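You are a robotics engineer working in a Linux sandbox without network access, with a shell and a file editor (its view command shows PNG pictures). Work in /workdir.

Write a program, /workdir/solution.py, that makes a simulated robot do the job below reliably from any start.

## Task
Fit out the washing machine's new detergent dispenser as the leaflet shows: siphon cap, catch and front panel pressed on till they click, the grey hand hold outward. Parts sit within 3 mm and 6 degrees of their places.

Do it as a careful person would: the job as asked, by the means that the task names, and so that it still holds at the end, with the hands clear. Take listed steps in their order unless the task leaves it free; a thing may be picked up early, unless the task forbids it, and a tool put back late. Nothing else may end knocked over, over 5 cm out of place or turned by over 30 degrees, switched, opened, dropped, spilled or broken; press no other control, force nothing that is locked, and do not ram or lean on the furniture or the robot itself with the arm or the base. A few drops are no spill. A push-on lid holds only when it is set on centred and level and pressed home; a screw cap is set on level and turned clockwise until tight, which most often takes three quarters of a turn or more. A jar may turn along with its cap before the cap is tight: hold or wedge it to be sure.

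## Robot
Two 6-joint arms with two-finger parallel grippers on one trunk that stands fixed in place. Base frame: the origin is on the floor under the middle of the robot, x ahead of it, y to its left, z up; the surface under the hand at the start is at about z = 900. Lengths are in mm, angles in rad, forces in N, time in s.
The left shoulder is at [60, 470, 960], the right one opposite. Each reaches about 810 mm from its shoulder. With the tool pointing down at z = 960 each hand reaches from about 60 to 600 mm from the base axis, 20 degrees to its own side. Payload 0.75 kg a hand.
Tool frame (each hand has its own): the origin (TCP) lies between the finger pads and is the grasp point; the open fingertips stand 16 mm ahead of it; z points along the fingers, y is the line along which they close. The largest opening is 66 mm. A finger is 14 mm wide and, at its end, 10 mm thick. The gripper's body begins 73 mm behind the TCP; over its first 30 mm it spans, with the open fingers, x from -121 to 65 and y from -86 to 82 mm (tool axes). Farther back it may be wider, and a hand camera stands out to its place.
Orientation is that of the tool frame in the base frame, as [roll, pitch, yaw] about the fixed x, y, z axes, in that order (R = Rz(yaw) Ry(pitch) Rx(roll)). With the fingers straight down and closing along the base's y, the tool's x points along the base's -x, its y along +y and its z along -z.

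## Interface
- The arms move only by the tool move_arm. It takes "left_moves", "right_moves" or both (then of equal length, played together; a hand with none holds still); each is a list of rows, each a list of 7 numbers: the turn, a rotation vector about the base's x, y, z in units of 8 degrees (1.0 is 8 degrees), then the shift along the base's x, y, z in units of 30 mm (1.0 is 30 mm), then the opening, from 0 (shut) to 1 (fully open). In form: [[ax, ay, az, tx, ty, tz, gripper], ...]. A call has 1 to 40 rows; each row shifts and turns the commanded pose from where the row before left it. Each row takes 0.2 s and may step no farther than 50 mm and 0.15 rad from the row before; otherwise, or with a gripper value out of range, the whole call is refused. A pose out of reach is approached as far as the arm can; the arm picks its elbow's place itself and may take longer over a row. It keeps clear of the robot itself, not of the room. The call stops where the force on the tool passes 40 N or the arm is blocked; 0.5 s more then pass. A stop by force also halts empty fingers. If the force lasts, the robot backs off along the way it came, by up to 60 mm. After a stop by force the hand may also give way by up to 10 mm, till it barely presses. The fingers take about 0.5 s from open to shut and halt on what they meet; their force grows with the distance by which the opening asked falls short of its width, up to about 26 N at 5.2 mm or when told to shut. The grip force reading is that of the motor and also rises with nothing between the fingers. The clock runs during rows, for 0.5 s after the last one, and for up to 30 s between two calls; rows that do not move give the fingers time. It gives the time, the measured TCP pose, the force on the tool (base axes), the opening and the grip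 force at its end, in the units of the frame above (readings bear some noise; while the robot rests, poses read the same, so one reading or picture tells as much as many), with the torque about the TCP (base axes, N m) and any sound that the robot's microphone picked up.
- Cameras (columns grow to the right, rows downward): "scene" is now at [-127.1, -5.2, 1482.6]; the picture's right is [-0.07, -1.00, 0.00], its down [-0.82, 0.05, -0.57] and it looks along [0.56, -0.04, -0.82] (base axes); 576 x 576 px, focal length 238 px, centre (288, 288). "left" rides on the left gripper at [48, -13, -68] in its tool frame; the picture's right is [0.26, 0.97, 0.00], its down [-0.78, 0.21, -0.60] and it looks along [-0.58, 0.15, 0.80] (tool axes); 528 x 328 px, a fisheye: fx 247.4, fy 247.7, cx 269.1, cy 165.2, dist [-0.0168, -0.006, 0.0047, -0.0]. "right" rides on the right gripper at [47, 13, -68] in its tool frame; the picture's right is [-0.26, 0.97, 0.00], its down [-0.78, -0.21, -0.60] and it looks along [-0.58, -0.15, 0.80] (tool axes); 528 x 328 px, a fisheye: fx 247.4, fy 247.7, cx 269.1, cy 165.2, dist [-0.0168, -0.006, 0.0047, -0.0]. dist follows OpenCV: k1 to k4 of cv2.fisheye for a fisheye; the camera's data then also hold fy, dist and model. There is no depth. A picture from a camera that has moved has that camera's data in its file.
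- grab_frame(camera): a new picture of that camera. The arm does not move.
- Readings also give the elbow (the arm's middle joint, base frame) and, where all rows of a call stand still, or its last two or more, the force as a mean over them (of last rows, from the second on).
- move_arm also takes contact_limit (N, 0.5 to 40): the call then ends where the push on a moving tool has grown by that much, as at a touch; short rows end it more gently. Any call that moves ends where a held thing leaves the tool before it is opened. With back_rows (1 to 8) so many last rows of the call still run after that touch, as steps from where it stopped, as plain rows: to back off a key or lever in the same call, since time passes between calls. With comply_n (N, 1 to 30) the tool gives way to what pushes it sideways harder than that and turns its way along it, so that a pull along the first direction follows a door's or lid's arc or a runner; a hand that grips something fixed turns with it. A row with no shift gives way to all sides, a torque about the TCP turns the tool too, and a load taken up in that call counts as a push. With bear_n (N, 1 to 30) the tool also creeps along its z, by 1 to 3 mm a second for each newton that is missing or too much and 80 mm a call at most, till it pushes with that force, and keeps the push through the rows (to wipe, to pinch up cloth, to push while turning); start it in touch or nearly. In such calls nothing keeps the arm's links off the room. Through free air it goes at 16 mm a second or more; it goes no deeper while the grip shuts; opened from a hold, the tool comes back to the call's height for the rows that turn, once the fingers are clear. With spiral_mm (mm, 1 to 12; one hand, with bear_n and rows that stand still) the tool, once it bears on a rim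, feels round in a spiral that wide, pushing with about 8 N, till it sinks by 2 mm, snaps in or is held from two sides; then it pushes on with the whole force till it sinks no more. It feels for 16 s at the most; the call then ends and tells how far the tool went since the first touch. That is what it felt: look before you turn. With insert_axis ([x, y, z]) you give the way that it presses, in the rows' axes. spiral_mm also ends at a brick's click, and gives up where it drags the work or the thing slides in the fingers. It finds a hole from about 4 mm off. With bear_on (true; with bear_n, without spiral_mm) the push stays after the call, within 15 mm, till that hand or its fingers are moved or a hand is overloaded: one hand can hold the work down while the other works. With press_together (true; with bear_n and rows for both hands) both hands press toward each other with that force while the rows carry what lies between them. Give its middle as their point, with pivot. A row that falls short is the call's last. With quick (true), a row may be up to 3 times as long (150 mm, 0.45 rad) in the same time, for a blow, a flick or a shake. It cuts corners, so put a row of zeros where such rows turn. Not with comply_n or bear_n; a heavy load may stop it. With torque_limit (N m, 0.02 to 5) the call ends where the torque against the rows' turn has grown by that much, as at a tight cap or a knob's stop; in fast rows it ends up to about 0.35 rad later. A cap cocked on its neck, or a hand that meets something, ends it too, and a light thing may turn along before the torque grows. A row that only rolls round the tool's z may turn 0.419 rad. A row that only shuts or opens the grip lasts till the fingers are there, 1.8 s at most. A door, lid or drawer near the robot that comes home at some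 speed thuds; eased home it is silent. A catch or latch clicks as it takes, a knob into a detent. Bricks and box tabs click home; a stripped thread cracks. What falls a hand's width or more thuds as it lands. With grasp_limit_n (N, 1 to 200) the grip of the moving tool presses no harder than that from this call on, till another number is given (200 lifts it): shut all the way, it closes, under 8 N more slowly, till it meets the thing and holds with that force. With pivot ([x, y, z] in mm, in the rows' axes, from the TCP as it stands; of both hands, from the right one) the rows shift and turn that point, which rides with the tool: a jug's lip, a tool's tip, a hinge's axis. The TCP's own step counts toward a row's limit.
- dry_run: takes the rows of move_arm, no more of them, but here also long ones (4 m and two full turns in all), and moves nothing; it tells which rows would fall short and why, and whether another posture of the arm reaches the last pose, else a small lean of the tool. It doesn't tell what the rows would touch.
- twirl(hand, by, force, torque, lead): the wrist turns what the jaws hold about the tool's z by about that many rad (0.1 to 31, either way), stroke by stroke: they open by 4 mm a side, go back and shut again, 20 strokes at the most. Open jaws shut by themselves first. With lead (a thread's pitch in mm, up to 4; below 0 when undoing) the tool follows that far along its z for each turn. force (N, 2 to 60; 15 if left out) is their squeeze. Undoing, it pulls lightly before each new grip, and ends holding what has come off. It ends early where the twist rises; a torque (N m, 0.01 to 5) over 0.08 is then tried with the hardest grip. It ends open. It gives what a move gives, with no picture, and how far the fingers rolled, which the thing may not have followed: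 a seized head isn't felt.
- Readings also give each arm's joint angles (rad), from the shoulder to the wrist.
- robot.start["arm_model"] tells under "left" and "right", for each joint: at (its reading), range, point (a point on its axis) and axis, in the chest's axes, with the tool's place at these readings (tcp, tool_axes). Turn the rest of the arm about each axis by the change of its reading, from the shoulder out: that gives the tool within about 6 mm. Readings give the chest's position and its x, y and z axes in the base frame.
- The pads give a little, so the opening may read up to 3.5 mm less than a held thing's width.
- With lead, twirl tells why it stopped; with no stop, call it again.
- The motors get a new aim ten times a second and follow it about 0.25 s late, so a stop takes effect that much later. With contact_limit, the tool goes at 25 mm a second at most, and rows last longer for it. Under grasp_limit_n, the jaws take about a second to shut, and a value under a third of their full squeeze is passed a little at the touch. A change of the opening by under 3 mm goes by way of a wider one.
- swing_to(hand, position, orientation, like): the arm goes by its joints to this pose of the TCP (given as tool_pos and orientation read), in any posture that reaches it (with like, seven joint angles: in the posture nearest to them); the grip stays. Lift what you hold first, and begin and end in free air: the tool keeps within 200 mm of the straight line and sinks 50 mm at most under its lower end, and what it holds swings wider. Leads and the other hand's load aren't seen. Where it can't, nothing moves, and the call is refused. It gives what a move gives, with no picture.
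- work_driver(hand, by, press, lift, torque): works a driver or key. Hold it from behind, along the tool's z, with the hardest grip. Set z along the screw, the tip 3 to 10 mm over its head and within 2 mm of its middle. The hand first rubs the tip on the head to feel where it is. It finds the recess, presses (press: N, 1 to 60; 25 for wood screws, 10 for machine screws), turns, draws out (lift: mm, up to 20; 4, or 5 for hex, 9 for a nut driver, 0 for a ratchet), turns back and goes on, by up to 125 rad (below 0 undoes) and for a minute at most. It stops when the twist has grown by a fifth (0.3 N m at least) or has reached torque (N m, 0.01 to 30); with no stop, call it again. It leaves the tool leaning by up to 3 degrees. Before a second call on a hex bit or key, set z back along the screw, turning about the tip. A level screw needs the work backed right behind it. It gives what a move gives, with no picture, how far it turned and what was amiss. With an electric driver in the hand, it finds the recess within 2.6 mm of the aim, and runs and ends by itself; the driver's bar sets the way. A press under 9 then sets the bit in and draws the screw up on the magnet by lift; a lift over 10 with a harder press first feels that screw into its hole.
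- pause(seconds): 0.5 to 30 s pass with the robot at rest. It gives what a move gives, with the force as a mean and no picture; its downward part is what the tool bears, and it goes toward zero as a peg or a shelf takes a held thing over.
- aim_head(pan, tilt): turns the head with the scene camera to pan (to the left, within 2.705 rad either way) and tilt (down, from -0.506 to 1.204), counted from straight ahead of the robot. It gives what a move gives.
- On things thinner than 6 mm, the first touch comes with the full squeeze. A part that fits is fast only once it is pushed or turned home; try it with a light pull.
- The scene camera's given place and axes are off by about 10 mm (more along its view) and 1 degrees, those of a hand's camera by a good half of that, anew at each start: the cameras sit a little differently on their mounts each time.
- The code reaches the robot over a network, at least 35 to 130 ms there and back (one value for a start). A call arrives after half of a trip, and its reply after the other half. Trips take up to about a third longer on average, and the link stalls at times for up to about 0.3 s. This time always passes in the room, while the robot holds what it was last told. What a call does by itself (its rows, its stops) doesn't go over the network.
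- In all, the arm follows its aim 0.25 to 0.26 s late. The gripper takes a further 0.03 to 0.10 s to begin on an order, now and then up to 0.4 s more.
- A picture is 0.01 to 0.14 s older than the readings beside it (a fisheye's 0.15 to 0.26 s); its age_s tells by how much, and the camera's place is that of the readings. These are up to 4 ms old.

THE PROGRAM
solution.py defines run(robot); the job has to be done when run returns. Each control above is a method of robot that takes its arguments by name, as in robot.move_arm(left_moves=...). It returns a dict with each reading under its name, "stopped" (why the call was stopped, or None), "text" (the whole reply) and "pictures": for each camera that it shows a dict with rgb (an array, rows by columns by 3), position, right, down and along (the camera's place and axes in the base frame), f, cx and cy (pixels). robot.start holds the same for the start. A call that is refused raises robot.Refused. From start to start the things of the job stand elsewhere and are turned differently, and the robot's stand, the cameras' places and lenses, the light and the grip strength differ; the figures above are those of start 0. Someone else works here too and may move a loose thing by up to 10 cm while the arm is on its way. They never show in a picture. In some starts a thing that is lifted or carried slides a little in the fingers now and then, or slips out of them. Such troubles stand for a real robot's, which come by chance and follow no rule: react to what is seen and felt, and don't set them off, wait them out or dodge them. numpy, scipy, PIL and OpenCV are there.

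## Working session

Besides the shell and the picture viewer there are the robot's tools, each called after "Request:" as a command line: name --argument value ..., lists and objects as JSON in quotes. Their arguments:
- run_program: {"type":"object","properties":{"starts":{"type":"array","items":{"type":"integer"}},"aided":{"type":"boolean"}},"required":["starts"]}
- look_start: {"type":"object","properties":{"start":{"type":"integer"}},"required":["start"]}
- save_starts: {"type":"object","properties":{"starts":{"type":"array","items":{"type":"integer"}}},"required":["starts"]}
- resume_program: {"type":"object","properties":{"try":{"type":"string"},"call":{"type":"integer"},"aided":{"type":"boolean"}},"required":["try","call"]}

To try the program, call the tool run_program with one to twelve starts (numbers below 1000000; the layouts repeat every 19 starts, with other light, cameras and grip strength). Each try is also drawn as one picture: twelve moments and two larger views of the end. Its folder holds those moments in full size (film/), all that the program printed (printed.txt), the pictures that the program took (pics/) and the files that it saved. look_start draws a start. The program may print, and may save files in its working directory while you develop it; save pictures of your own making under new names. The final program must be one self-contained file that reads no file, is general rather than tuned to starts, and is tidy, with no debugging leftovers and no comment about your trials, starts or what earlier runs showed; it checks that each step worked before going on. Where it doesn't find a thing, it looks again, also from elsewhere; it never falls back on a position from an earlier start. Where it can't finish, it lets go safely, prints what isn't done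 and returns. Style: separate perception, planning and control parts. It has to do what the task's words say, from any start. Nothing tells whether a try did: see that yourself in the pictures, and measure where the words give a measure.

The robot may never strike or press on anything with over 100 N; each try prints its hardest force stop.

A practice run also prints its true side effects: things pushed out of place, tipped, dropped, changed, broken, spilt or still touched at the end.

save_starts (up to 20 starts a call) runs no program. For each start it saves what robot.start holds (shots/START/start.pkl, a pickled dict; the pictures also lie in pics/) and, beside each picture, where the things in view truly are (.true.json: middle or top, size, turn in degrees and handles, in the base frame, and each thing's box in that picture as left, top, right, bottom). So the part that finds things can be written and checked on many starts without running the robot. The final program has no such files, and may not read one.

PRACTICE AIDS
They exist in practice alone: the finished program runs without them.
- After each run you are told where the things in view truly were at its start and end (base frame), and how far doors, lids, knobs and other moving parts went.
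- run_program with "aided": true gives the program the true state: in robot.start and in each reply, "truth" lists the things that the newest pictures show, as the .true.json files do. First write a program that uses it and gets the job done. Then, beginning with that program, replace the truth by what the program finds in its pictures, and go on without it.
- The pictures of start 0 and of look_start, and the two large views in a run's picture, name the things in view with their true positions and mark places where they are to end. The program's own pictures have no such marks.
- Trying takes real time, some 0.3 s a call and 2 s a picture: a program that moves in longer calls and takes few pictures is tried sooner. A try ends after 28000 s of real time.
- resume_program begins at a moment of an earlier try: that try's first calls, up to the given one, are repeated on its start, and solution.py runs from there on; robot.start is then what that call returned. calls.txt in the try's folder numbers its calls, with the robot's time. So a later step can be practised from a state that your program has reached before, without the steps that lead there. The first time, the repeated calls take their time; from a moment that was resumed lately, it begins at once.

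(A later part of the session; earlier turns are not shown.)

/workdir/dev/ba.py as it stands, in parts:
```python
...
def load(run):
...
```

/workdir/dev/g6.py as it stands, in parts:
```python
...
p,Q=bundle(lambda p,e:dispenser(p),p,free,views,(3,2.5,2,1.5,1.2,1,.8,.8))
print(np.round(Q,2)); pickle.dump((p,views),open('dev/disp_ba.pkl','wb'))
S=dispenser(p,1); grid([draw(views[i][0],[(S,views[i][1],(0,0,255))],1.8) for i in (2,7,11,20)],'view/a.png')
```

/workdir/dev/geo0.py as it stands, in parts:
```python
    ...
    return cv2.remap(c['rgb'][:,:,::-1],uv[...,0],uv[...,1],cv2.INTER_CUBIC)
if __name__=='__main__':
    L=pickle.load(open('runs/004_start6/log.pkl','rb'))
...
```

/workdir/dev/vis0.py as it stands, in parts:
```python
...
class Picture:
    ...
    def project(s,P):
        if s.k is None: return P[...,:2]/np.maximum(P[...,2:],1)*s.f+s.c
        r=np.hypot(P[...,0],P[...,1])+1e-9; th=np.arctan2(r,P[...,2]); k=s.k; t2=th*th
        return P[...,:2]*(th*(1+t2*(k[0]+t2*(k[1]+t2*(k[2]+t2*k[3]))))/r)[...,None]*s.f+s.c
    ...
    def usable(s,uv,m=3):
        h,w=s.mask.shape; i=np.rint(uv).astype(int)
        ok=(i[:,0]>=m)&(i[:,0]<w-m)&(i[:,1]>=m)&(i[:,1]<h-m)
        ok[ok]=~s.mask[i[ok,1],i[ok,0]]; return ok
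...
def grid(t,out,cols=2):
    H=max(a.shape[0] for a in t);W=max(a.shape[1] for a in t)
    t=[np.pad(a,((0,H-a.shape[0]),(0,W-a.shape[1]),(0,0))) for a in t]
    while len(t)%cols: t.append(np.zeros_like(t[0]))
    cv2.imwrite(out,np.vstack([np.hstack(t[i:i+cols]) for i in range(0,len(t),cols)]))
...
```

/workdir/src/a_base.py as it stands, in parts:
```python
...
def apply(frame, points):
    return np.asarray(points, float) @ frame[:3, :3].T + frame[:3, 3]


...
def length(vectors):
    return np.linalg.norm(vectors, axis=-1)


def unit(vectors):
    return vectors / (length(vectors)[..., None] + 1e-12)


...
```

View /workdir/view/a.png

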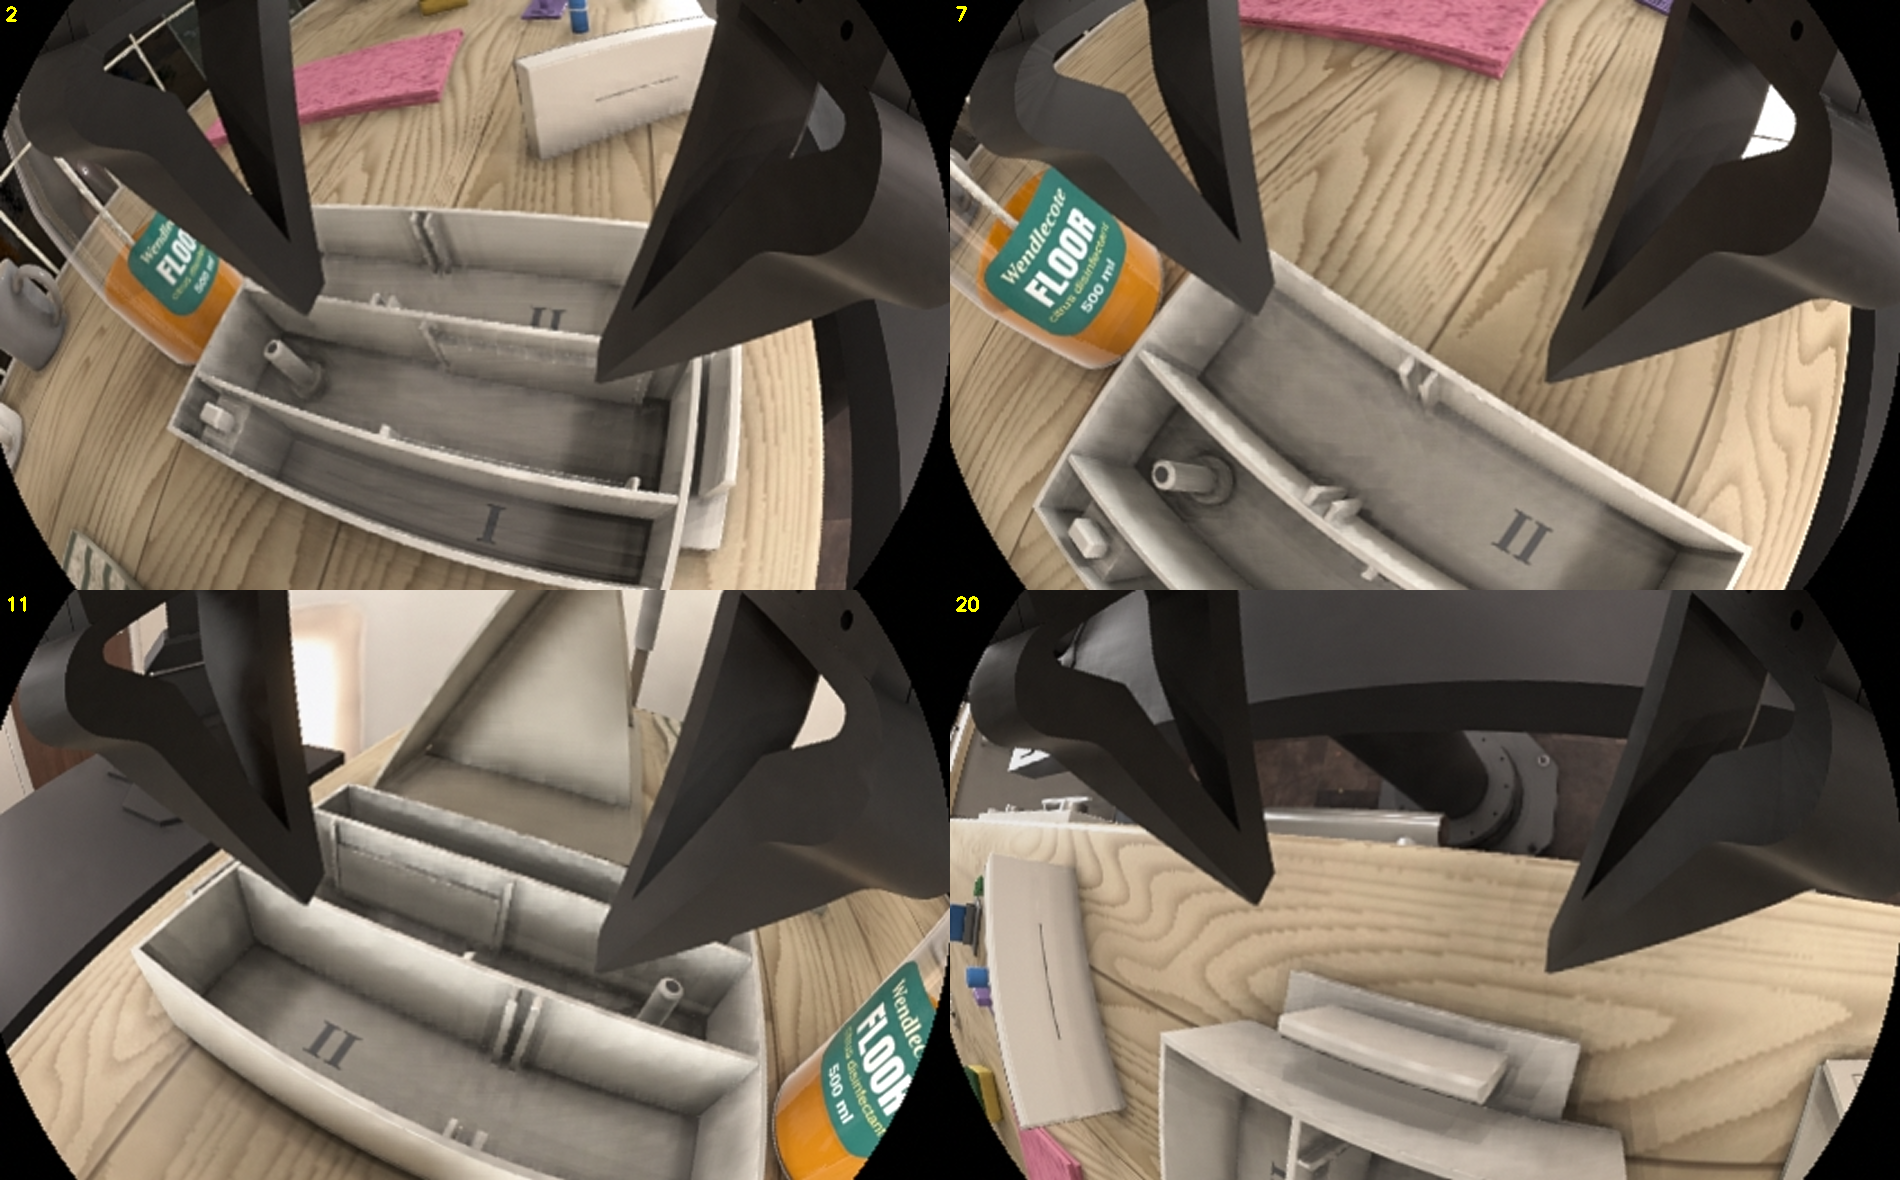

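View /workdir/view/b.png

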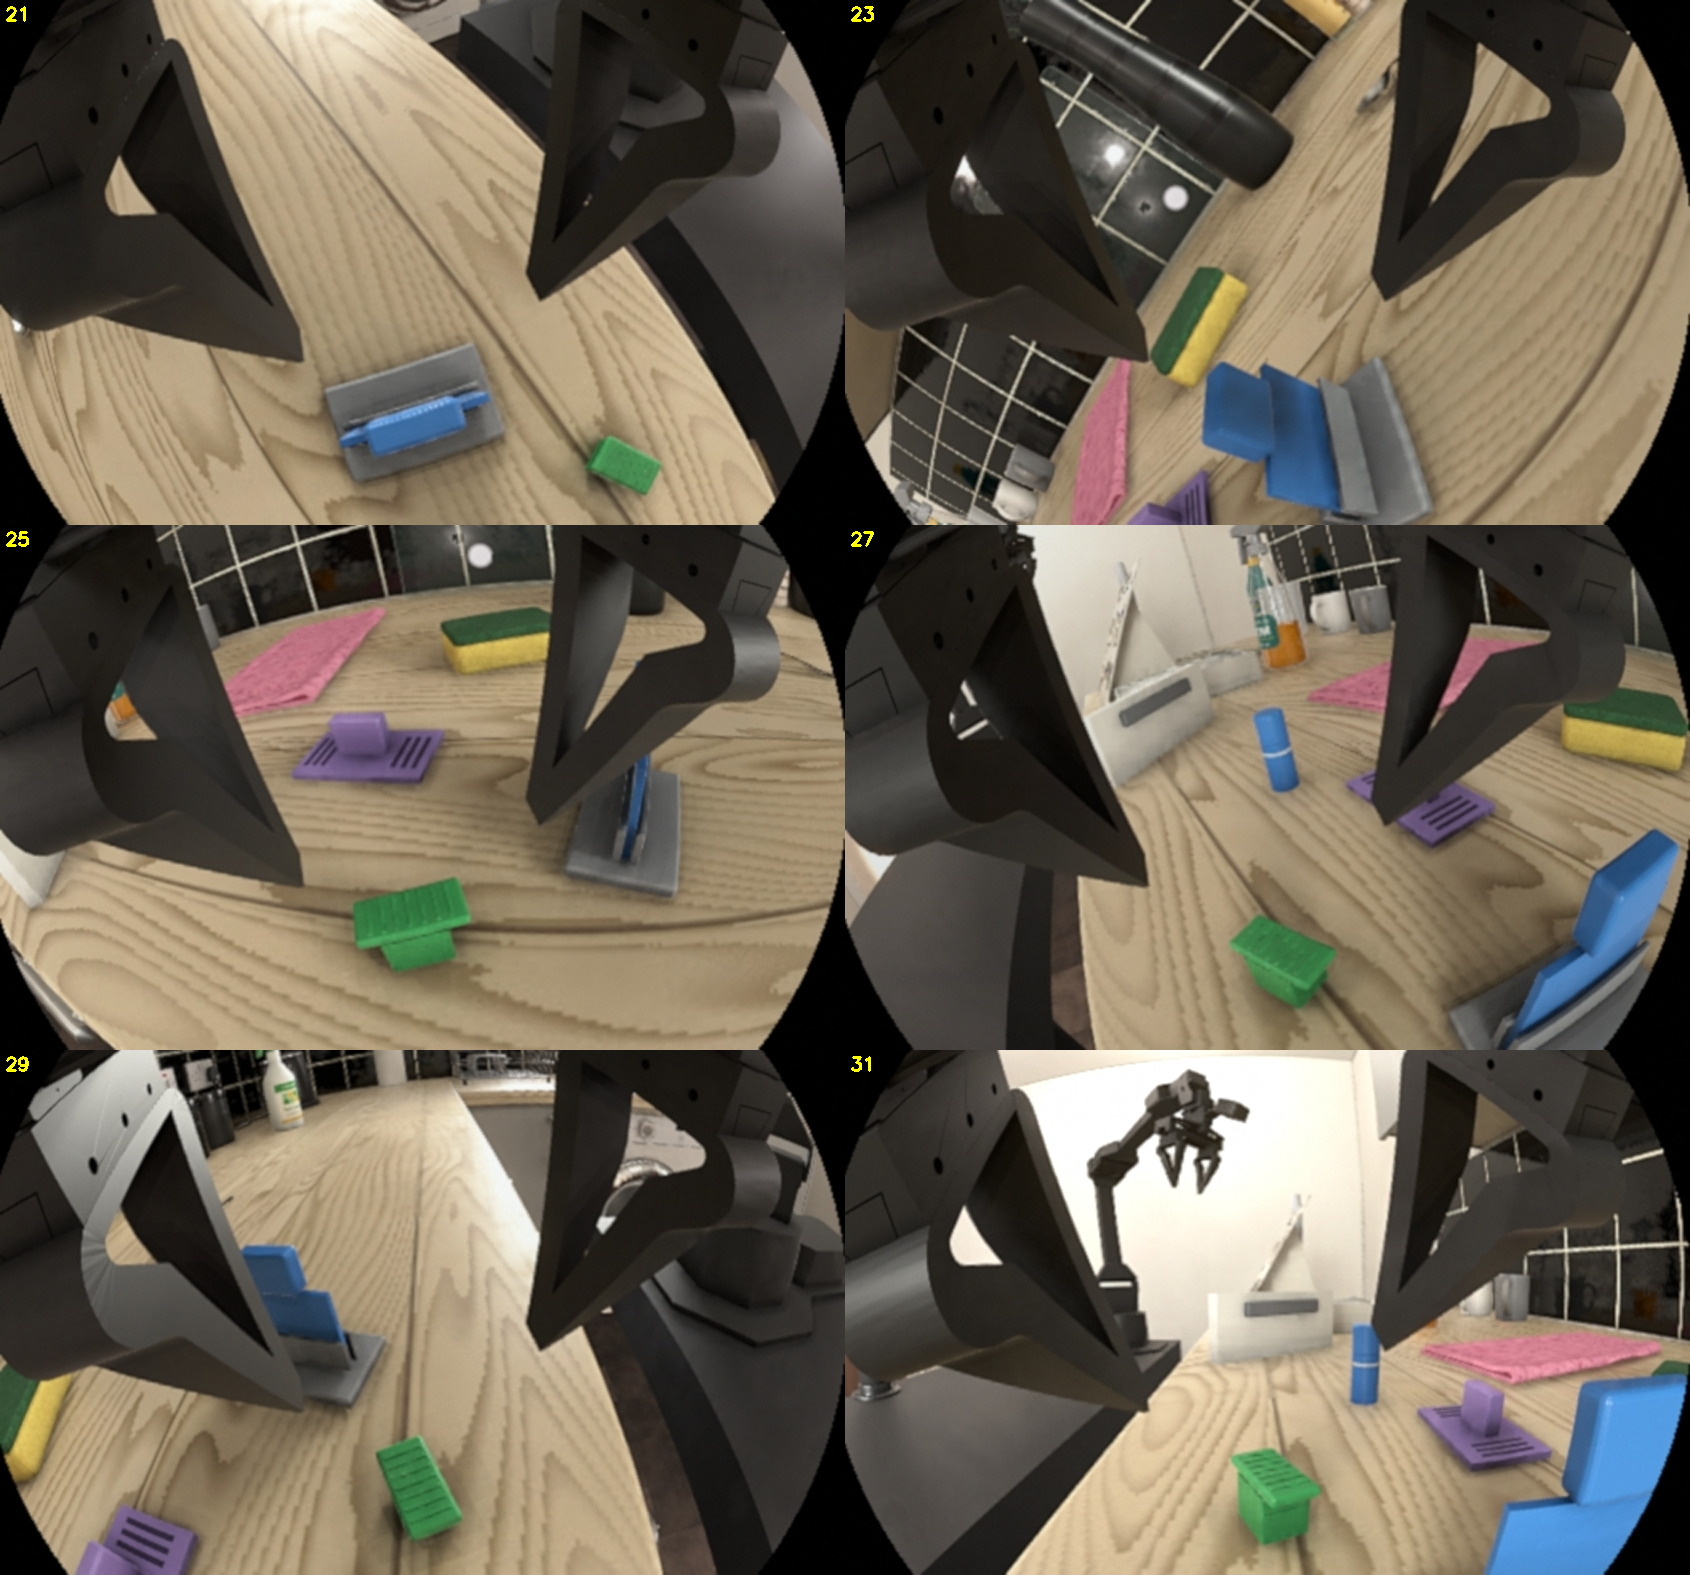

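View /workdir/start0/pics/000_scene.png

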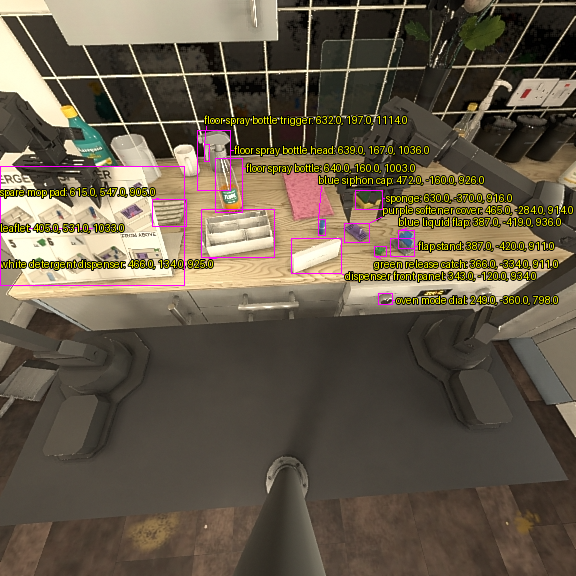

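```bash
cd /workdir; cat dev/summ.py; cat > dev/maps.py <<'E'
import json,glob,numpy as np,cv2,pickle
def things(n):
    T={}
    for f in glob.glob(f'/workdir/shots/{n}/pics/*.true.json'):
        d=json.load(open(f)); d=d if isinstance(d,list) else d.get('things',d)
        for t in d: T[t['name']]=t
    return T
if __name__=='__main__':
  ims=[]
  for n in range(19):
    T=things(n); sc=0.45; im=np.full((int(520*sc),int(1400*sc),3),255,np.uint8)
    px=lambda p:(int((700-p[1])*sc),int((760-p[0])*sc))
    for s in(1,-1):
        for r in(560,650): cv2.circle(im,px((60,470*s)),int(r*sc),(200,200,200),1)
    e=[t for k,t in T.items() if 'oven mode' in k]
    if e and 'pivot' in e[0]: cv2.line(im,px((e[0]['pivot'][0],700)),px((e[0]['pivot'][0],-700)),(0,0,0))
    for k,t in T.items():
        if 'size' in t and t['centre'][2]>890:
            a=np.radians(t['yaw']); R=np.array([[np.cos(a),-np.sin(a)],[np.sin(a),np.cos(a)]]); h=np.array(t['size'][:2])/2
            P=[R@(h*c)+t['centre'][:2] for c in((1,1),(1,-1),(-1,-1),(-1,1))]
            col=(255,0,0) if 'blue' in k else (200,0,200) if 'purple' in k else (0,160,0) if 'green' in k else (0,0,255) if 'panel' in k else (0,0,0)
            cv2.polylines(im,[np.array([px(p) for p in P])],True,col,1,cv2.LINE_AA)
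            if 'deterg' in k: cv2.circle(im,px(R@[-108,0]+t['centre'][:2]),3,(0,0,255),-1); cv2.circle(im,px(R@[33,-40]+t['centre'][:2]),3,(255,0,0),-1)
        elif 'corners' in t and t['centre'][2]>890:
            cv2.polylines(im,[np.array([px(p) for p in t['corners']])],True,(0,180,255),1,cv2.LINE_AA)
    cv2.putText(im,str(n),(5,20),0,0.6,(0,0,255),2); cv2.rectangle(im,(0,0),(im.shape[1]-1,im.shape[0]-1),(0,0,0)); ims.append(im)
  while len(ims)%3: ims.append(ims[0]*0)
  cv2.imwrite('/workdir/view/a.png',np.vstack([np.hstack(ims[i:i+3]) for i in range(0,len(ims),3)]))
E
python3 dev/maps.py; python3 dev/summ.py
```

```text
import json,pickle,glob,numpy as np,cv2
names=['white detergent dispenser','dispenser front panel','blue siphon cap','green release catch','purple softener cover','blue liquid flap','flap stand','leaflet']
tiles=[]
for s in range(19):
    T={}
    for c in ['scene','left','right']:
        for t in json.load(open(f'shots/{s}/pics/000_{c}.true.json'))['things']: T[t['name']]=t
    d=pickle.load(open(f'shots/{s}/start.pkl','rb'))
    print(s,'L',d['left_tool_pos'],'R',d['right_tool_pos'],d['head pan, tilt'],d['chest position'], d['pictures']['scene']['position'],d['pictures']['scene']['f'])
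    for n in names:
        if n in T: print('    ',n,T[n]['centre'],T[n]['size'],T[n]['yaw'],T[n]['tilt'])
    print('     others',[(n,T[n]['centre']) for n in T if n not in names])
    tiles.append(d['pictures']['scene']['rgb'][:,:,::-1])
tiles.append(np.zeros_like(tiles[0]))
for k in range(4):
    t=tiles[k*6:(k+1)*6]
    while len(t)<6:t.append(np.zeros_like(tiles[0]))
    cv2.imwrite(f'view/scenes{k}.png',np.vstack([np.hstack(t[:3]),np.hstack(t[3:])]))
0 L [396.7, 469.4, 1117.6] R [288.2, -206.0, 1121.9] [-0.066, 0.969] [-0.1, -0.0, 960.1] [-127.1   -5.2 1482.6] 237.7
     white detergent dispenser [466.0, 134.0, 925.0] [236.0, 140.0, 51.0] -81.0 0
     dispenser front panel [343.0, -120.0, 934.0] [26.0, 160.0, 68.0] -158.0 0
     blue siphon cap [472.0, -160.0, 926.0] [19.0, 19.0, 52.0] -77.0 0
     green release catch [366.0, -334.0, 911.0] [34.0, 17.0, 22.0] -116.0 0
     purple softener cover [465.0, -284.0, 914.0] [80.0, 46.0, 28.0] -147.0 0
     blue liquid flap [387.0, -419.0, 936.0] [10.0, 52.0, 60.0] -62.0 1
     flap stand [387.0, -420.0, 911.0] [44.0, 70.0, 22.0] -62.0 0
     leaflet [405.0, 531.0, 1033.0] [420.0, 193.0, 265.0] -89.0 0
     others [('spare mop pad', [615.0, 547.0, 905.0]), ('oven mode dial', [249.0, -360.0, 798.0]), ('floor spray bottle trigger', [632.0, 197.0, 1114.0]), ('floor spray bottle head', [639.0, 167.0, 1036.0]), ('floor spray bottle', [640.0, 160.0, 1003.0]), ('sponge', [630.0, -370.0, 916.0])]
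1 L [284.9, 57.1, 1120.7] R [293.4, -198.3, 1122.0] [-0.222, 0.691] [0.1, -0.1, 960.2] [-112.5  -21.3 1507.3] 241.6
     white detergent dispenser [417.0, 104.0, 925.0] [236.0, 140.0, 51.0] -45.0 0
     dispenser front panel [418.0, -173.0, 934.0] [26.0, 160.0, 68.0] -87.0 0
     blue siphon cap [461.0, -296.0, 926.0] [19.0, 19.0, 52.0] -82.0 0
     green release catch [428.0, -482.0, 911.0] [34.0, 17.0, 22.0] 95.0 0
     purple softener cover [423.0, -107.0, 914.0] [80.0, 46.0, 28.0] 11.0 0
     blue liquid flap [366.0, -316.0, 936.0] [10.0, 52.0, 60.0] -99.0 1
     flap stand [366.0, -316.0, 911.0] [44.0, 70.0, 22.0] -99.0 0
     others [('oven mode dial', [249.0, -360.0, 798.0]), ('floor spray bottle head', [639.0, 167.0, 1036.0]), ('floor spray bottle trigger', [632.0, 197.0, 1114.0]), ('floor spray bottle', [640.0, 160.0, 1003.0]), ('top drawer', [506.0, 35.0, 772.0]), ('sponge', [630.0, -370.0, 916.0])]
2 L [275.4, 92.7, 1120.9] R [252.6, -657.5, 1111.3] [-0.052, 0.609] [-0.3, 0.0, 959.9] [-106.7   -5.2 1515.3] 242.2
     white detergent dispenser [461.0, 164.0, 925.0] [236.0, 140.0, 51.0] 71.0 0
     dispenser front panel [401.0, -164.0, 934.0] [26.0, 160.0, 68.0] -100.0 0
     blue siphon cap [414.0, -242.0, 926.0] [19.0, 19.0, 52.0] -70.0 0
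     green release catch [359.0, -313.0, 911.0] [34.0, 17.0, 22.0] -61.0 0
     purple softener cover [485.0, -70.0, 914.0] [80.0, 46.0, 28.0] 112.0 0
     blue liquid flap [419.0, -383.0, 936.0] [10.0, 52.0, 60.0] -101.0 1
     flap stand [418.0, -384.0, 911.0] [44.0, 70.0, 22.0] -101.0 0
     others [('oven temperature dial', [249.0, -700.0, 798.0]), ('floor spray bottle head', [639.0, 167.0, 1036.0]), ('floor spray bottle trigger', [632.0, 197.0, 1114.0]), ('floor spray bottle', [640.0, 160.0, 1003.0]), ('top drawer', [506.0, 35.0, 772.0]), ('teaspoon', [615.0, -660.0, 907.0]), ('oven mode dial', [249.0, -360.0, 798.0])]
3 L [272.8, 98.7, 1120.6] R [276.8, -86.4, 1121.1] [-0.026, 0.857] [-0.0, 0.2, 960.1] [-119.3   -2.3 1492. ] 258.3
     white detergent dispenser [461.0, 250.0, 925.0] [236.0, 140.0, 51.0] -100.0 0
     dispenser front panel [407.0, 0.0, 934.0] [26.0, 160.0, 68.0] -116.0 0
     blue siphon cap [325.0, -92.0, 926.0] [19.0, 19.0, 52.0] -84.0 0
     green release catch [380.0, -202.0, 911.0] [34.0, 17.0, 22.0] -105.0 0
     purple softener cover [422.0, -278.0, 914.0] [80.0, 46.0, 28.0] 83.0 0
     blue liquid flap [399.0, -390.0, 936.0] [10.0, 52.0, 60.0] -118.0 1
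     flap stand [398.0, -390.0, 911.0] [44.0, 70.0, 22.0] -118.0 0
     others [('floor spray bottle head', [639.0, 217.0, 1036.0]), ('floor spray bottle trigger', [632.0, 247.0, 1114.0]), ('oven mode dial', [249.0, -310.0, 798.0]), ('floor spray bottle', [640.0, 210.0, 1003.0]), ('top drawer', [506.0, 85.0, 772.0])]
4 L [265.3, 117.6, 1151.3] R [308.5, -174.9, 1122.0] [-0.19, 0.618] [0.0, -0.0, 960.0] [-108.6  -18.9 1514.4] 250.4
     white detergent dispenser [442.0, 136.0, 925.0] [236.0, 140.0, 51.0] -86.0 0
     dispenser front panel [412.0, -143.0, 934.0] [26.0, 160.0, 68.0] -112.0 0
     blue siphon cap [472.0, -289.0, 926.0] [19.0, 19.0, 52.0] -116.0 0
     green release catch [371.0, -335.0, 911.0] [34.0, 17.0, 22.0] -53.0 0
     purple softener cover [397.0, -37.0, 914.0] [80.0, 46.0, 28.0] -15.0 0
     blue liquid flap [364.0, -404.0, 936.0] [10.0, 52.0, 60.0] -80.0 1
     flap stand [364.0, -404.0, 911.0] [44.0, 70.0, 22.0] -80.0 0
     others [('floor spray bottle trigger', [632.0, 197.0, 1114.0]), ('floor spray bottle head', [639.0, 167.0, 1036.0]), ('oven mode dial', [249.0, -360.0, 798.0]), ('floor spray bottle', [640.0, 160.0, 1003.0]), ('sponge', [630.0, -370.0, 916.0]), ('microfibre cloth', [700.0, -130.0, 906.0])]
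5 L [277.1, 87.7, 1120.6] R [311.0, -169.6, 1121.3] [-0.101, 0.81] [0.0, -0.0, 960.0] [-116.8   -9.1 1496.2] 292.1
     white detergent dispenser [524.0, 182.0, 925.0] [236.0, 140.0, 51.0] 14.0 0
     dispenser front panel [556.0, -70.0, 934.0] [26.0, 160.0, 68.0] -94.0 0
     blue siphon cap [445.0, -187.0, 926.0] [19.0, 19.0, 52.0] 69.0 0
     green release catch [496.0, -234.0, 911.0] [34.0, 17.0, 22.0] -88.0 0
     purple softener cover [474.0, -350.0, 914.0] [80.0, 46.0, 28.0] 116.0 0
     blue liquid flap [593.0, -220.0, 936.0] [10.0, 52.0, 60.0] -98.0 1
     flap stand [593.0, -220.0, 911.0] [44.0, 70.0, 22.0] -98.0 0
     others [('oven mode dial', [349.0, -310.0, 798.0])]
6 L [302.0, 185.1, 1121.9] R [268.5, -110.5, 1120.9] [-0.024, 0.946] [0.0, 0.0, 960.0] [-125.2   -1.9 1484.4] 240.2
     white detergent dispenser [450.0, 274.0, 925.0] [236.0, 140.0, 51.0] -2.0 0
     dispenser front panel [385.0, 56.0, 934.0] [26.0, 160.0, 68.0] 125.0 0
     blue siphon cap [431.0, -120.0, 926.0] [19.0, 19.0, 52.0] -80.0 0
     green release catch [362.0, -255.0, 911.0] [34.0, 17.0, 22.0] -67.0 0
     purple softener cover [474.0, -198.0, 914.0] [80.0, 46.0, 28.0] 85.0 0
     blue liquid flap [420.0, -332.0, 936.0] [10.0, 52.0, 60.0] -106.0 1
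     flap stand [420.0, -332.0, 911.0] [44.0, 70.0, 22.0] -106.0 0
     others [('floor spray bottle head', [639.0, 267.0, 1036.0]), ('floor spray bottle trigger', [632.0, 297.0, 1114.0]), ('oven mode dial', [249.0, -260.0, 798.0]), ('floor spray bottle', [640.0, 260.0, 1003.0]), ('top drawer', [506.0, 135.0, 772.0]), ('sponge', [630.0, -270.0, 916.0])]
7 L [270.9, 105.8, 1121.3] R [302.4, -184.7, 1121.9] [-0.094, 0.654] [-0.2, 0.1, 959.9] [-106.3   -9.4 1508.9] 232.0
     white detergent dispenser [455.0, 130.0, 925.0] [236.0, 140.0, 51.0] 112.0 0
     dispenser front panel [395.0, -194.0, 934.0] [26.0, 160.0, 68.0] 81.0 0
     blue siphon cap [369.0, -260.0, 926.0] [19.0, 19.0, 52.0] -79.0 0
     green release catch [369.0, -349.0, 911.0] [34.0, 17.0, 22.0] -58.0 0
     purple softener cover [456.0, -80.0, 914.0] [80.0, 46.0, 28.0] 6.0 0
     blue liquid flap [500.0, -399.0, 936.0] [10.0, 52.0, 60.0] -95.0 1
     flap stand [500.0, -399.0, 911.0] [44.0, 70.0, 22.0] -95.0 0
     leaflet [408.0, 513.0, 1033.0] [420.0, 193.0, 265.0] -92.0 0
     others [('floor spray bottle trigger', [632.0, 197.0, 1114.0]), ('floor spray bottle head', [639.0, 167.0, 1036.0]), ('oven mode dial', [249.0, -360.0, 798.0]), ('floor spray bottle', [640.0, 160.0, 1003.0]), ('top drawer', [506.0, 35.0, 772.0]), ('sponge', [630.0, -370.0, 916.0])]
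8 L [259.1, 130.3, 1121.6] R [281.5, -70.5, 1121.2] [0.026, 0.972] [0.0, 0.0, 960.0] [-127.2    2.1 1482.3] 263.3
     white detergent dispenser [432.0, 278.0, 925.0] [236.0, 140.0, 51.0] -9.0 0
     dispenser front panel [456.0, 48.0, 934.0] [26.0, 160.0, 68.0] 32.0 0
     blue siphon cap [455.0, -122.0, 926.0] [19.0, 19.0, 52.0] -121.0 0
     green release catch [317.0, -97.0, 911.0] [34.0, 17.0, 22.0] -83.0 0
     purple softener cover [463.0, -214.0, 914.0] [80.0, 46.0, 28.0] 93.0 0
     blue liquid flap [509.0, -309.0, 936.0] [10.0, 52.0, 60.0] -107.0 1
     flap stand [509.0, -309.0, 911.0] [44.0, 70.0, 22.0] -107.0 0
     others [('oven mode dial', [249.0, -260.0, 798.0]), ('floor spray bottle head', [639.0, 267.0, 1036.0]), ('floor spray bottle trigger', [632.0, 297.0, 1114.0]), ('top drawer', [506.0, 135.0, 772.0]), ('floor spray bottle', [640.0, 260.0, 1003.0]), ('sponge', [630.0, -270.0, 916.0])]
9 L [281.6, 69.0, 1119.6] R [304.4, -181.4, 1144.1] [-0.225, 0.949] [0.0, -0.0, 960.0] [-127.5  -18.1 1484.1] 232.0
     white detergent dispenser [453.0, 76.0, 925.0] [236.0, 140.0, 51.0] -81.0 0
     dispenser front panel [405.0, -149.0, 934.0] [26.0, 160.0, 68.0] -32.0 0
     blue siphon cap [537.0, -249.0, 926.0] [19.0, 19.0, 52.0] 129.0 0
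     green release catch [385.0, -327.0, 911.0] [34.0, 17.0, 22.0] -61.0 0
     purple softener cover [548.0, -126.0, 914.0] [80.0, 46.0, 28.0] -94.0 0
     blue liquid flap [562.0, -444.0, 936.0] [10.0, 52.0, 60.0] -99.0 1
     flap stand [562.0, -444.0, 911.0] [44.0, 70.0, 22.0] -99.0 0
     leaflet [464.0, 449.0, 1033.0] [420.0, 193.0, 265.0] -86.0 0
     others [('floor spray bottle trigger', [682.0, 97.0, 1114.0]), ('floor spray bottle head', [689.0, 67.0, 1036.0]), ('floor spray bottle', [690.0, 60.0, 1003.0]), ('oven mode dial', [299.0, -460.0, 798.0])]
10 L [295.0, 196.2, 1154.2] R [287.0, -44.6, 1119.5] [0.063, 0.808] [-0.2, -0.1, 960.1] [-116.5    5.7 1496.2] 283.9
     white detergent dispenser [439.0, 248.0, 925.0] [236.0, 140.0, 51.0] 124.0 0
     dispenser front panel [456.0, -30.0, 934.0] [26.0, 160.0, 68.0] -67.0 0
     blue siphon cap [318.0, 2.0, 926.0] [19.0, 19.0, 52.0] -5.0 0
     green release catch [404.0, -170.0, 911.0] [34.0, 17.0, 22.0] -111.0 0
     purple softener cover [424.0, 64.0, 914.0] [80.0, 46.0, 28.0] 9.0 0
     blue liquid flap [518.0, -318.0, 936.0] [10.0, 52.0, 60.0] -58.0 1
     flap stand [519.0, -319.0, 911.0] [44.0, 70.0, 22.0] -58.0 0
     others [('floor spray bottle head', [639.0, 267.0, 1036.0]), ('floor spray bottle trigger', [632.0, 297.0, 1114.0]), ('oven mode dial', [249.0, -260.0, 798.0]), ('floor spray bottle', [640.0, 260.0, 1003.0]), ('top drawer', [506.0, 135.0, 772.0])]
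11 L [276.4, 87.7, 1120.1] R [226.2, -680.6, 1114.6] [-0.147, 0.89] [0.0, -0.1, 960.1] [-122.3  -12.5 1489.2] 254.8
     white detergent dispenser [509.0, 155.0, 925.0] [236.0, 140.0, 51.0] -85.0 0
     dispenser front panel [510.0, -214.0, 934.0] [26.0, 160.0, 68.0] 78.0 0
     blue siphon cap [532.0, -272.0, 926.0] [19.0, 19.0, 52.0] -99.0 0
     green release catch [459.0, -526.0, 911.0] [34.0, 17.0, 22.0] 110.0 0
     purple softener cover [430.0, -72.0, 914.0] [80.0, 46.0, 28.0] 137.0 0
     blue liquid flap [466.0, -410.0, 936.0] [10.0, 52.0, 60.0] -119.0 1
     flap stand [465.0, -411.0, 911.0] [44.0, 70.0, 22.0] -119.0 0
     others [('oven temperature dial', [299.0, -750.0, 798.0]), ('floor spray bottle trigger', [682.0, 147.0, 1114.0]), ('floor spray bottle head', [689.0, 117.0, 1036.0]), ('oven mode dial', [299.0, -410.0, 798.0]), ('floor spray bottle', [690.0, 110.0, 1003.0])]
12 L [273.7, 98.1, 1121.5] R [298.6, -189.7, 1122.3] [-0.12, 0.717] [-0.1, 0.1, 960.1] [-112.1  -11.4 1504.9] 240.7
     white detergent dispenser [451.0, 130.0, 925.0] [236.0, 140.0, 51.0] -83.0 0
     dispenser front panel [413.0, -92.0, 934.0] [26.0, 160.0, 68.0] -59.0 0
     blue siphon cap [478.0, -255.0, 926.0] [19.0, 19.0, 52.0] -172.0 0
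     green release catch [385.0, -202.0, 911.0] [34.0, 17.0, 22.0] -59.0 0
     purple softener cover [482.0, -200.0, 914.0] [80.0, 46.0, 28.0] 174.0 0
     blue liquid flap [345.0, -437.0, 936.0] [10.0, 52.0, 60.0] -94.0 1
     flap stand [345.0, -438.0, 911.0] [44.0, 70.0, 22.0] -94.0 0
     others [('oven mode dial', [249.0, -360.0, 798.0]), ('floor spray bottle head', [639.0, 167.0, 1036.0]), ('floor spray bottle trigger', [632.0, 197.0, 1114.0]), ('floor spray bottle', [640.0, 160.0, 1003.0]), ('top drawer', [506.0, 35.0, 772.0]), ('sponge', [630.0, -370.0, 916.0])]
13 L [237.9, 670.8, 1115.0] R [273.9, -632.5, 1114.2] [0.089, 0.705] [-0.2, 0.1, 960.1] [-111.2    8.5 1505.9] 216.8
     white detergent dispenser [577.0, 274.0, 925.0] [236.0, 140.0, 51.0] 107.0 0
     dispenser front panel [550.0, 83.0, 934.0] [26.0, 160.0, 68.0] -103.0 0
     blue siphon cap [520.0, -217.0, 926.0] [19.0, 19.0, 52.0] -104.0 0
     green release catch [428.0, -238.0, 911.0] [34.0, 17.0, 22.0] -27.0 0
     purple softener cover [557.0, -111.0, 914.0] [80.0, 46.0, 28.0] 42.0 0
     blue liquid flap [446.0, -329.0, 936.0] [10.0, 52.0, 60.0] -81.0 1
     flap stand [446.0, -330.0, 911.0] [44.0, 70.0, 22.0] -81.0 0
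     leaflet [532.0, 669.0, 1033.0] [420.0, 193.0, 265.0] -89.0 0
     others [('oven temperature dial', [349.0, -600.0, 798.0])]
14 L [397.0, 469.7, 1117.8] R [287.6, -207.6, 1122.0] [-0.298, 0.716] [0.0, -0.0, 960.0] [-115.6  -28.1 1504.9] 244.7
     white detergent dispenser [423.0, 51.0, 925.0] [236.0, 140.0, 51.0] -172.0 0
     dispenser front panel [416.0, -230.0, 934.0] [26.0, 160.0, 68.0] -77.0 0
     blue siphon cap [328.0, -174.0, 926.0] [19.0, 19.0, 52.0] -93.0 0
     green release catch [446.0, -382.0, 911.0] [34.0, 17.0, 22.0] -97.0 0
     purple softener cover [421.0, -122.0, 914.0] [80.0, 46.0, 28.0] 14.0 0
     blue liquid flap [342.0, -469.0, 936.0] [10.0, 52.0, 60.0] -106.0 1
     flap stand [342.0, -469.0, 911.0] [44.0, 70.0, 22.0] -106.0 0
     leaflet [439.0, 407.0, 1033.0] [420.0, 193.0, 265.0] -91.0 0
     others [('spare mop pad', [615.0, 497.0, 905.0]), ('oven mode dial', [249.0, -410.0, 798.0]), ('floor spray bottle trigger', [632.0, 147.0, 1114.0]), ('floor spray bottle head', [639.0, 117.0, 1036.0])]
15 L [300.9, 470.1, 1157.9] R [289.4, -204.6, 1148.0] [-0.253, 0.824] [0.0, -0.1, 959.9] [-120.2  -22.5 1494.9] 242.1
     white detergent dispenser [431.0, 58.0, 925.0] [236.0, 140.0, 51.0] -174.0 0
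     dispenser front panel [439.0, -137.0, 934.0] [26.0, 160.0, 68.0] 122.0 0
     blue siphon cap [494.0, -253.0, 926.0] [19.0, 19.0, 52.0] -82.0 0
     green release catch [332.0, -287.0, 911.0] [34.0, 17.0, 22.0] 15.0 0
     purple softener cover [502.0, -328.0, 914.0] [80.0, 46.0, 28.0] 27.0 0
     blue liquid flap [472.0, -542.0, 936.0] [10.0, 52.0, 60.0] -109.0 1
     leaflet [415.0, 405.0, 1033.0] [420.0, 193.0, 265.0] -91.0 0
     others [('spare mop pad', [615.0, 447.0, 905.0]), ('oven mode dial', [249.0, -460.0, 798.0]), ('floor spray bottle head', [639.0, 67.0, 1036.0])]
16 L [263.9, 121.0, 1146.0] R [265.6, -642.8, 1115.1] [0.122, 0.977] [-0.0, 0.2, 960.0] [-128.1    9.7 1481.8] 224.1
     white detergent dispenser [473.0, 275.0, 925.0] [236.0, 140.0, 51.0] 108.0 0
     dispenser front panel [491.0, 17.0, 934.0] [26.0, 160.0, 68.0] 115.0 0
     blue siphon cap [485.0, -104.0, 926.0] [19.0, 19.0, 52.0] -99.0 0
     green release catch [494.0, -194.0, 911.0] [34.0, 17.0, 22.0] -105.0 0
     purple softener cover [367.0, -278.0, 914.0] [80.0, 46.0, 28.0] 116.0 0
     blue liquid flap [490.0, -275.0, 936.0] [10.0, 52.0, 60.0] -66.0 1
     others [('oven temperature dial', [299.0, -550.0, 798.0])]
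17 L [396.9, 469.6, 1117.8] R [327.5, -260.7, 1122.1] [-0.202, 0.738] [0.0, 0.1, 959.9] [-114.4  -18.9 1502.7] 297.1
     white detergent dispenser [419.0, 119.0, 925.0] [236.0, 140.0, 51.0] 74.0 0
     dispenser front panel [394.0, -111.0, 934.0] [26.0, 160.0, 68.0] -174.0 0
     blue siphon cap [441.0, -335.0, 926.0] [19.0, 19.0, 52.0] -99.0 0
     green release catch [385.0, -287.0, 911.0] [34.0, 17.0, 22.0] -91.0 0
     purple softener cover [346.0, -493.0, 914.0] [80.0, 46.0, 28.0] 102.0 0
     blue liquid flap [471.0, -483.0, 936.0] [10.0, 52.0, 60.0] -115.0 1
     flap stand [471.0, -483.0, 911.0] [44.0, 70.0, 22.0] -115.0 0
     leaflet [416.0, 512.0, 1033.0] [420.0, 193.0, 265.0] -93.0 0
     others [('spare mop pad', [615.0, 497.0, 905.0]), ('oven mode dial', [249.0, -410.0, 798.0]), ('sponge', [630.0, -420.0, 916.0]), ('floor spray bottle trigger', [632.0, 147.0, 1114.0]), ('floor spray bottle head', [639.0, 117.0, 1036.0]), ('microfibre cloth', [700.0, -180.0, 906.0])]
18 L [276.3, 87.5, 1120.6] R [235.3, -673.4, 1115.2] [-0.042, 0.892] [0.0, -0.1, 959.9] [-121.6   -3.6 1488.9] 268.6
     white detergent dispenser [471.0, 162.0, 925.0] [236.0, 140.0, 51.0] -22.0 0
     dispenser front panel [470.0, -68.0, 934.0] [26.0, 160.0, 68.0] 96.0 0
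     blue siphon cap [490.0, -180.0, 926.0] [19.0, 19.0, 52.0] 40.0 0
     green release catch [430.0, -167.0, 911.0] [34.0, 17.0, 22.0] -92.0 0
     purple softener cover [484.0, -374.0, 914.0] [80.0, 46.0, 28.0] 178.0 0
     blue liquid flap [507.0, -309.0, 936.0] [10.0, 52.0, 60.0] -93.0 1
     others [('oven temperature dial', [299.0, -650.0, 798.0]), ('floor spray bottle head', [689.0, 217.0, 1036.0]), ('floor spray bottle trigger', [682.0, 247.0, 1114.0]), ('top drawer', [556.0, 85.0, 772.0])]
```

View /workdir/view/a.png

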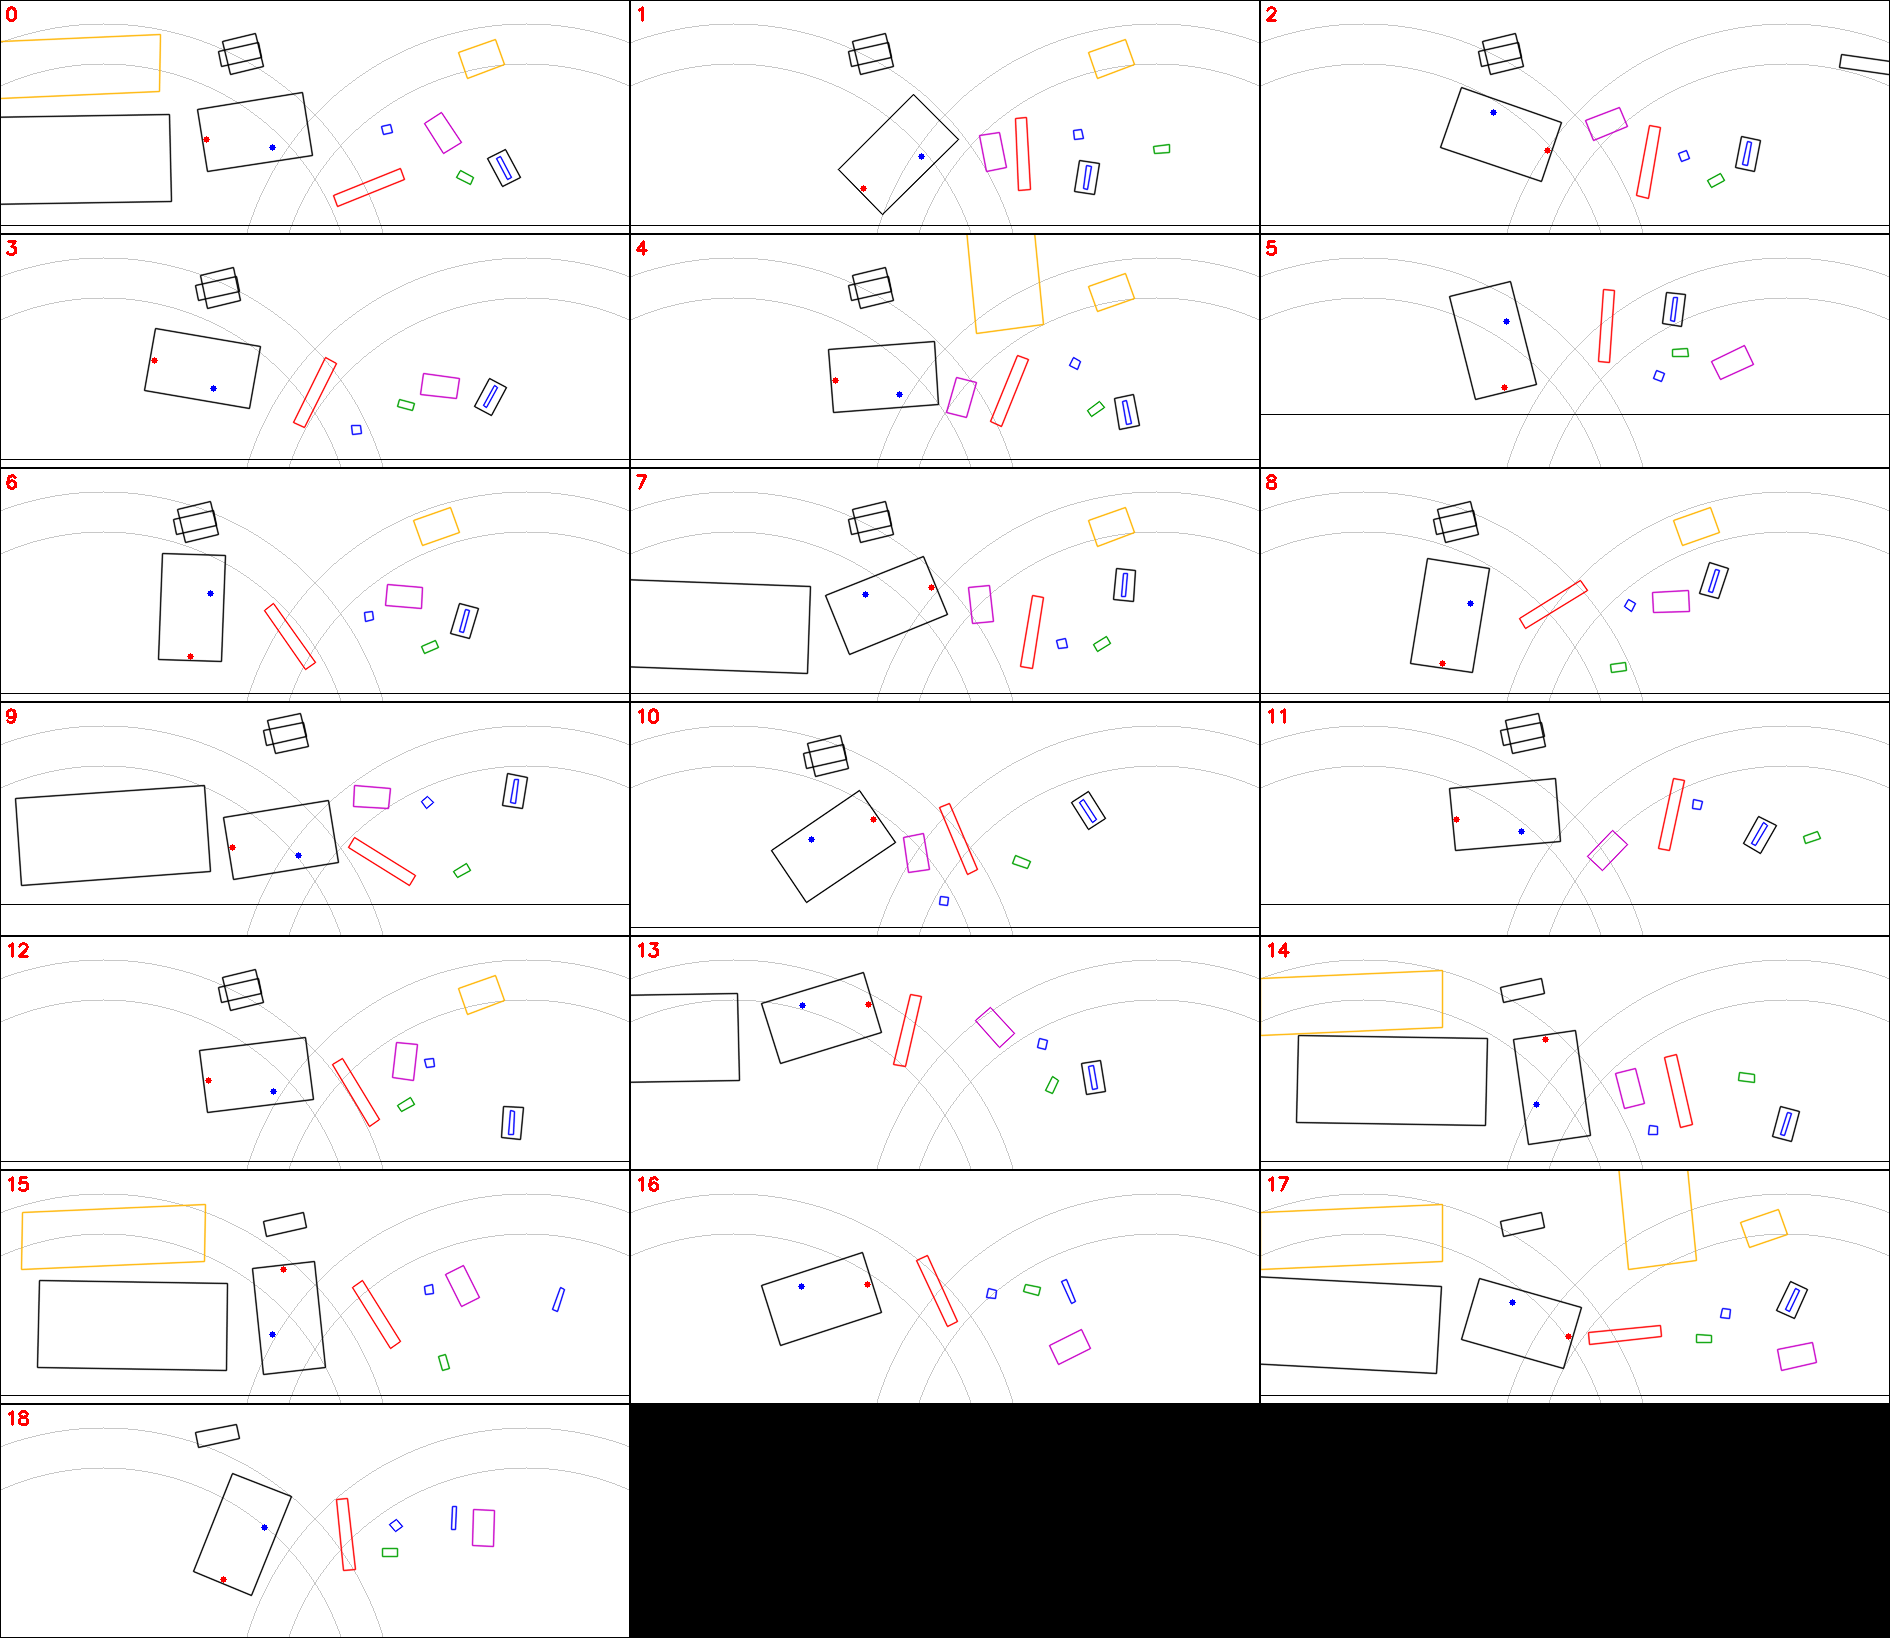

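```bash
cd /workdir; cat > dev/z1.py <<'E'
from ba import *
p,views=pickle.load(open('dev/disp_ba.pkl','rb'))
def crop(v,P,r=22,out=310):
    pic,T=v[0],v[1]; Pc=apply(T,P); uv=pic.project(Pc)
    if not pic.usable(uv[None],10)[0]: return None
    # rectified pinhole crop, z up
    z=unit(Pc); up=T[:3,2]; x=unit(np.cross(z,up)); y=np.cross(z,x); d=length(Pc)
    g=(np.arange(out)-out/2+.5)/(out/2)*r; a,b=np.meshgrid(g,g); q=pic.project(Pc+a[...,None]*x+b[...,None]*y).astype(np.float32)
    im=cv2.remap(np.ascontiguousarray(pic.rgb[:,:,::-1]),q[...,0],q[...,1],cv2.INTER_LANCZOS4)
    return d,im
if __name__=='__main__':
  t=[]
  for P in [(32.8,-64,38),(32.8,-16,38),(88,53,44),(81,13.7,25),(-108,25,20),(8,37,36)]:
    c=[(crop(v,np.array(P,float)),i) for i,v in enumerate(views)]; c=sorted([(a[0],i,a[1]) for a,i in c if a is not None])[:6]
    for d,i,im in c: cv2.putText(im,f'{i} {d:.0f}',(3,15),0,.5,(0,0,255)); t.append(im)
    t+=[np.zeros_like(t[0])]*(6-len(c))
  grid(t,'view/a.png',6)
E
python3 dev/z1.py
```

```text
(no output)
```

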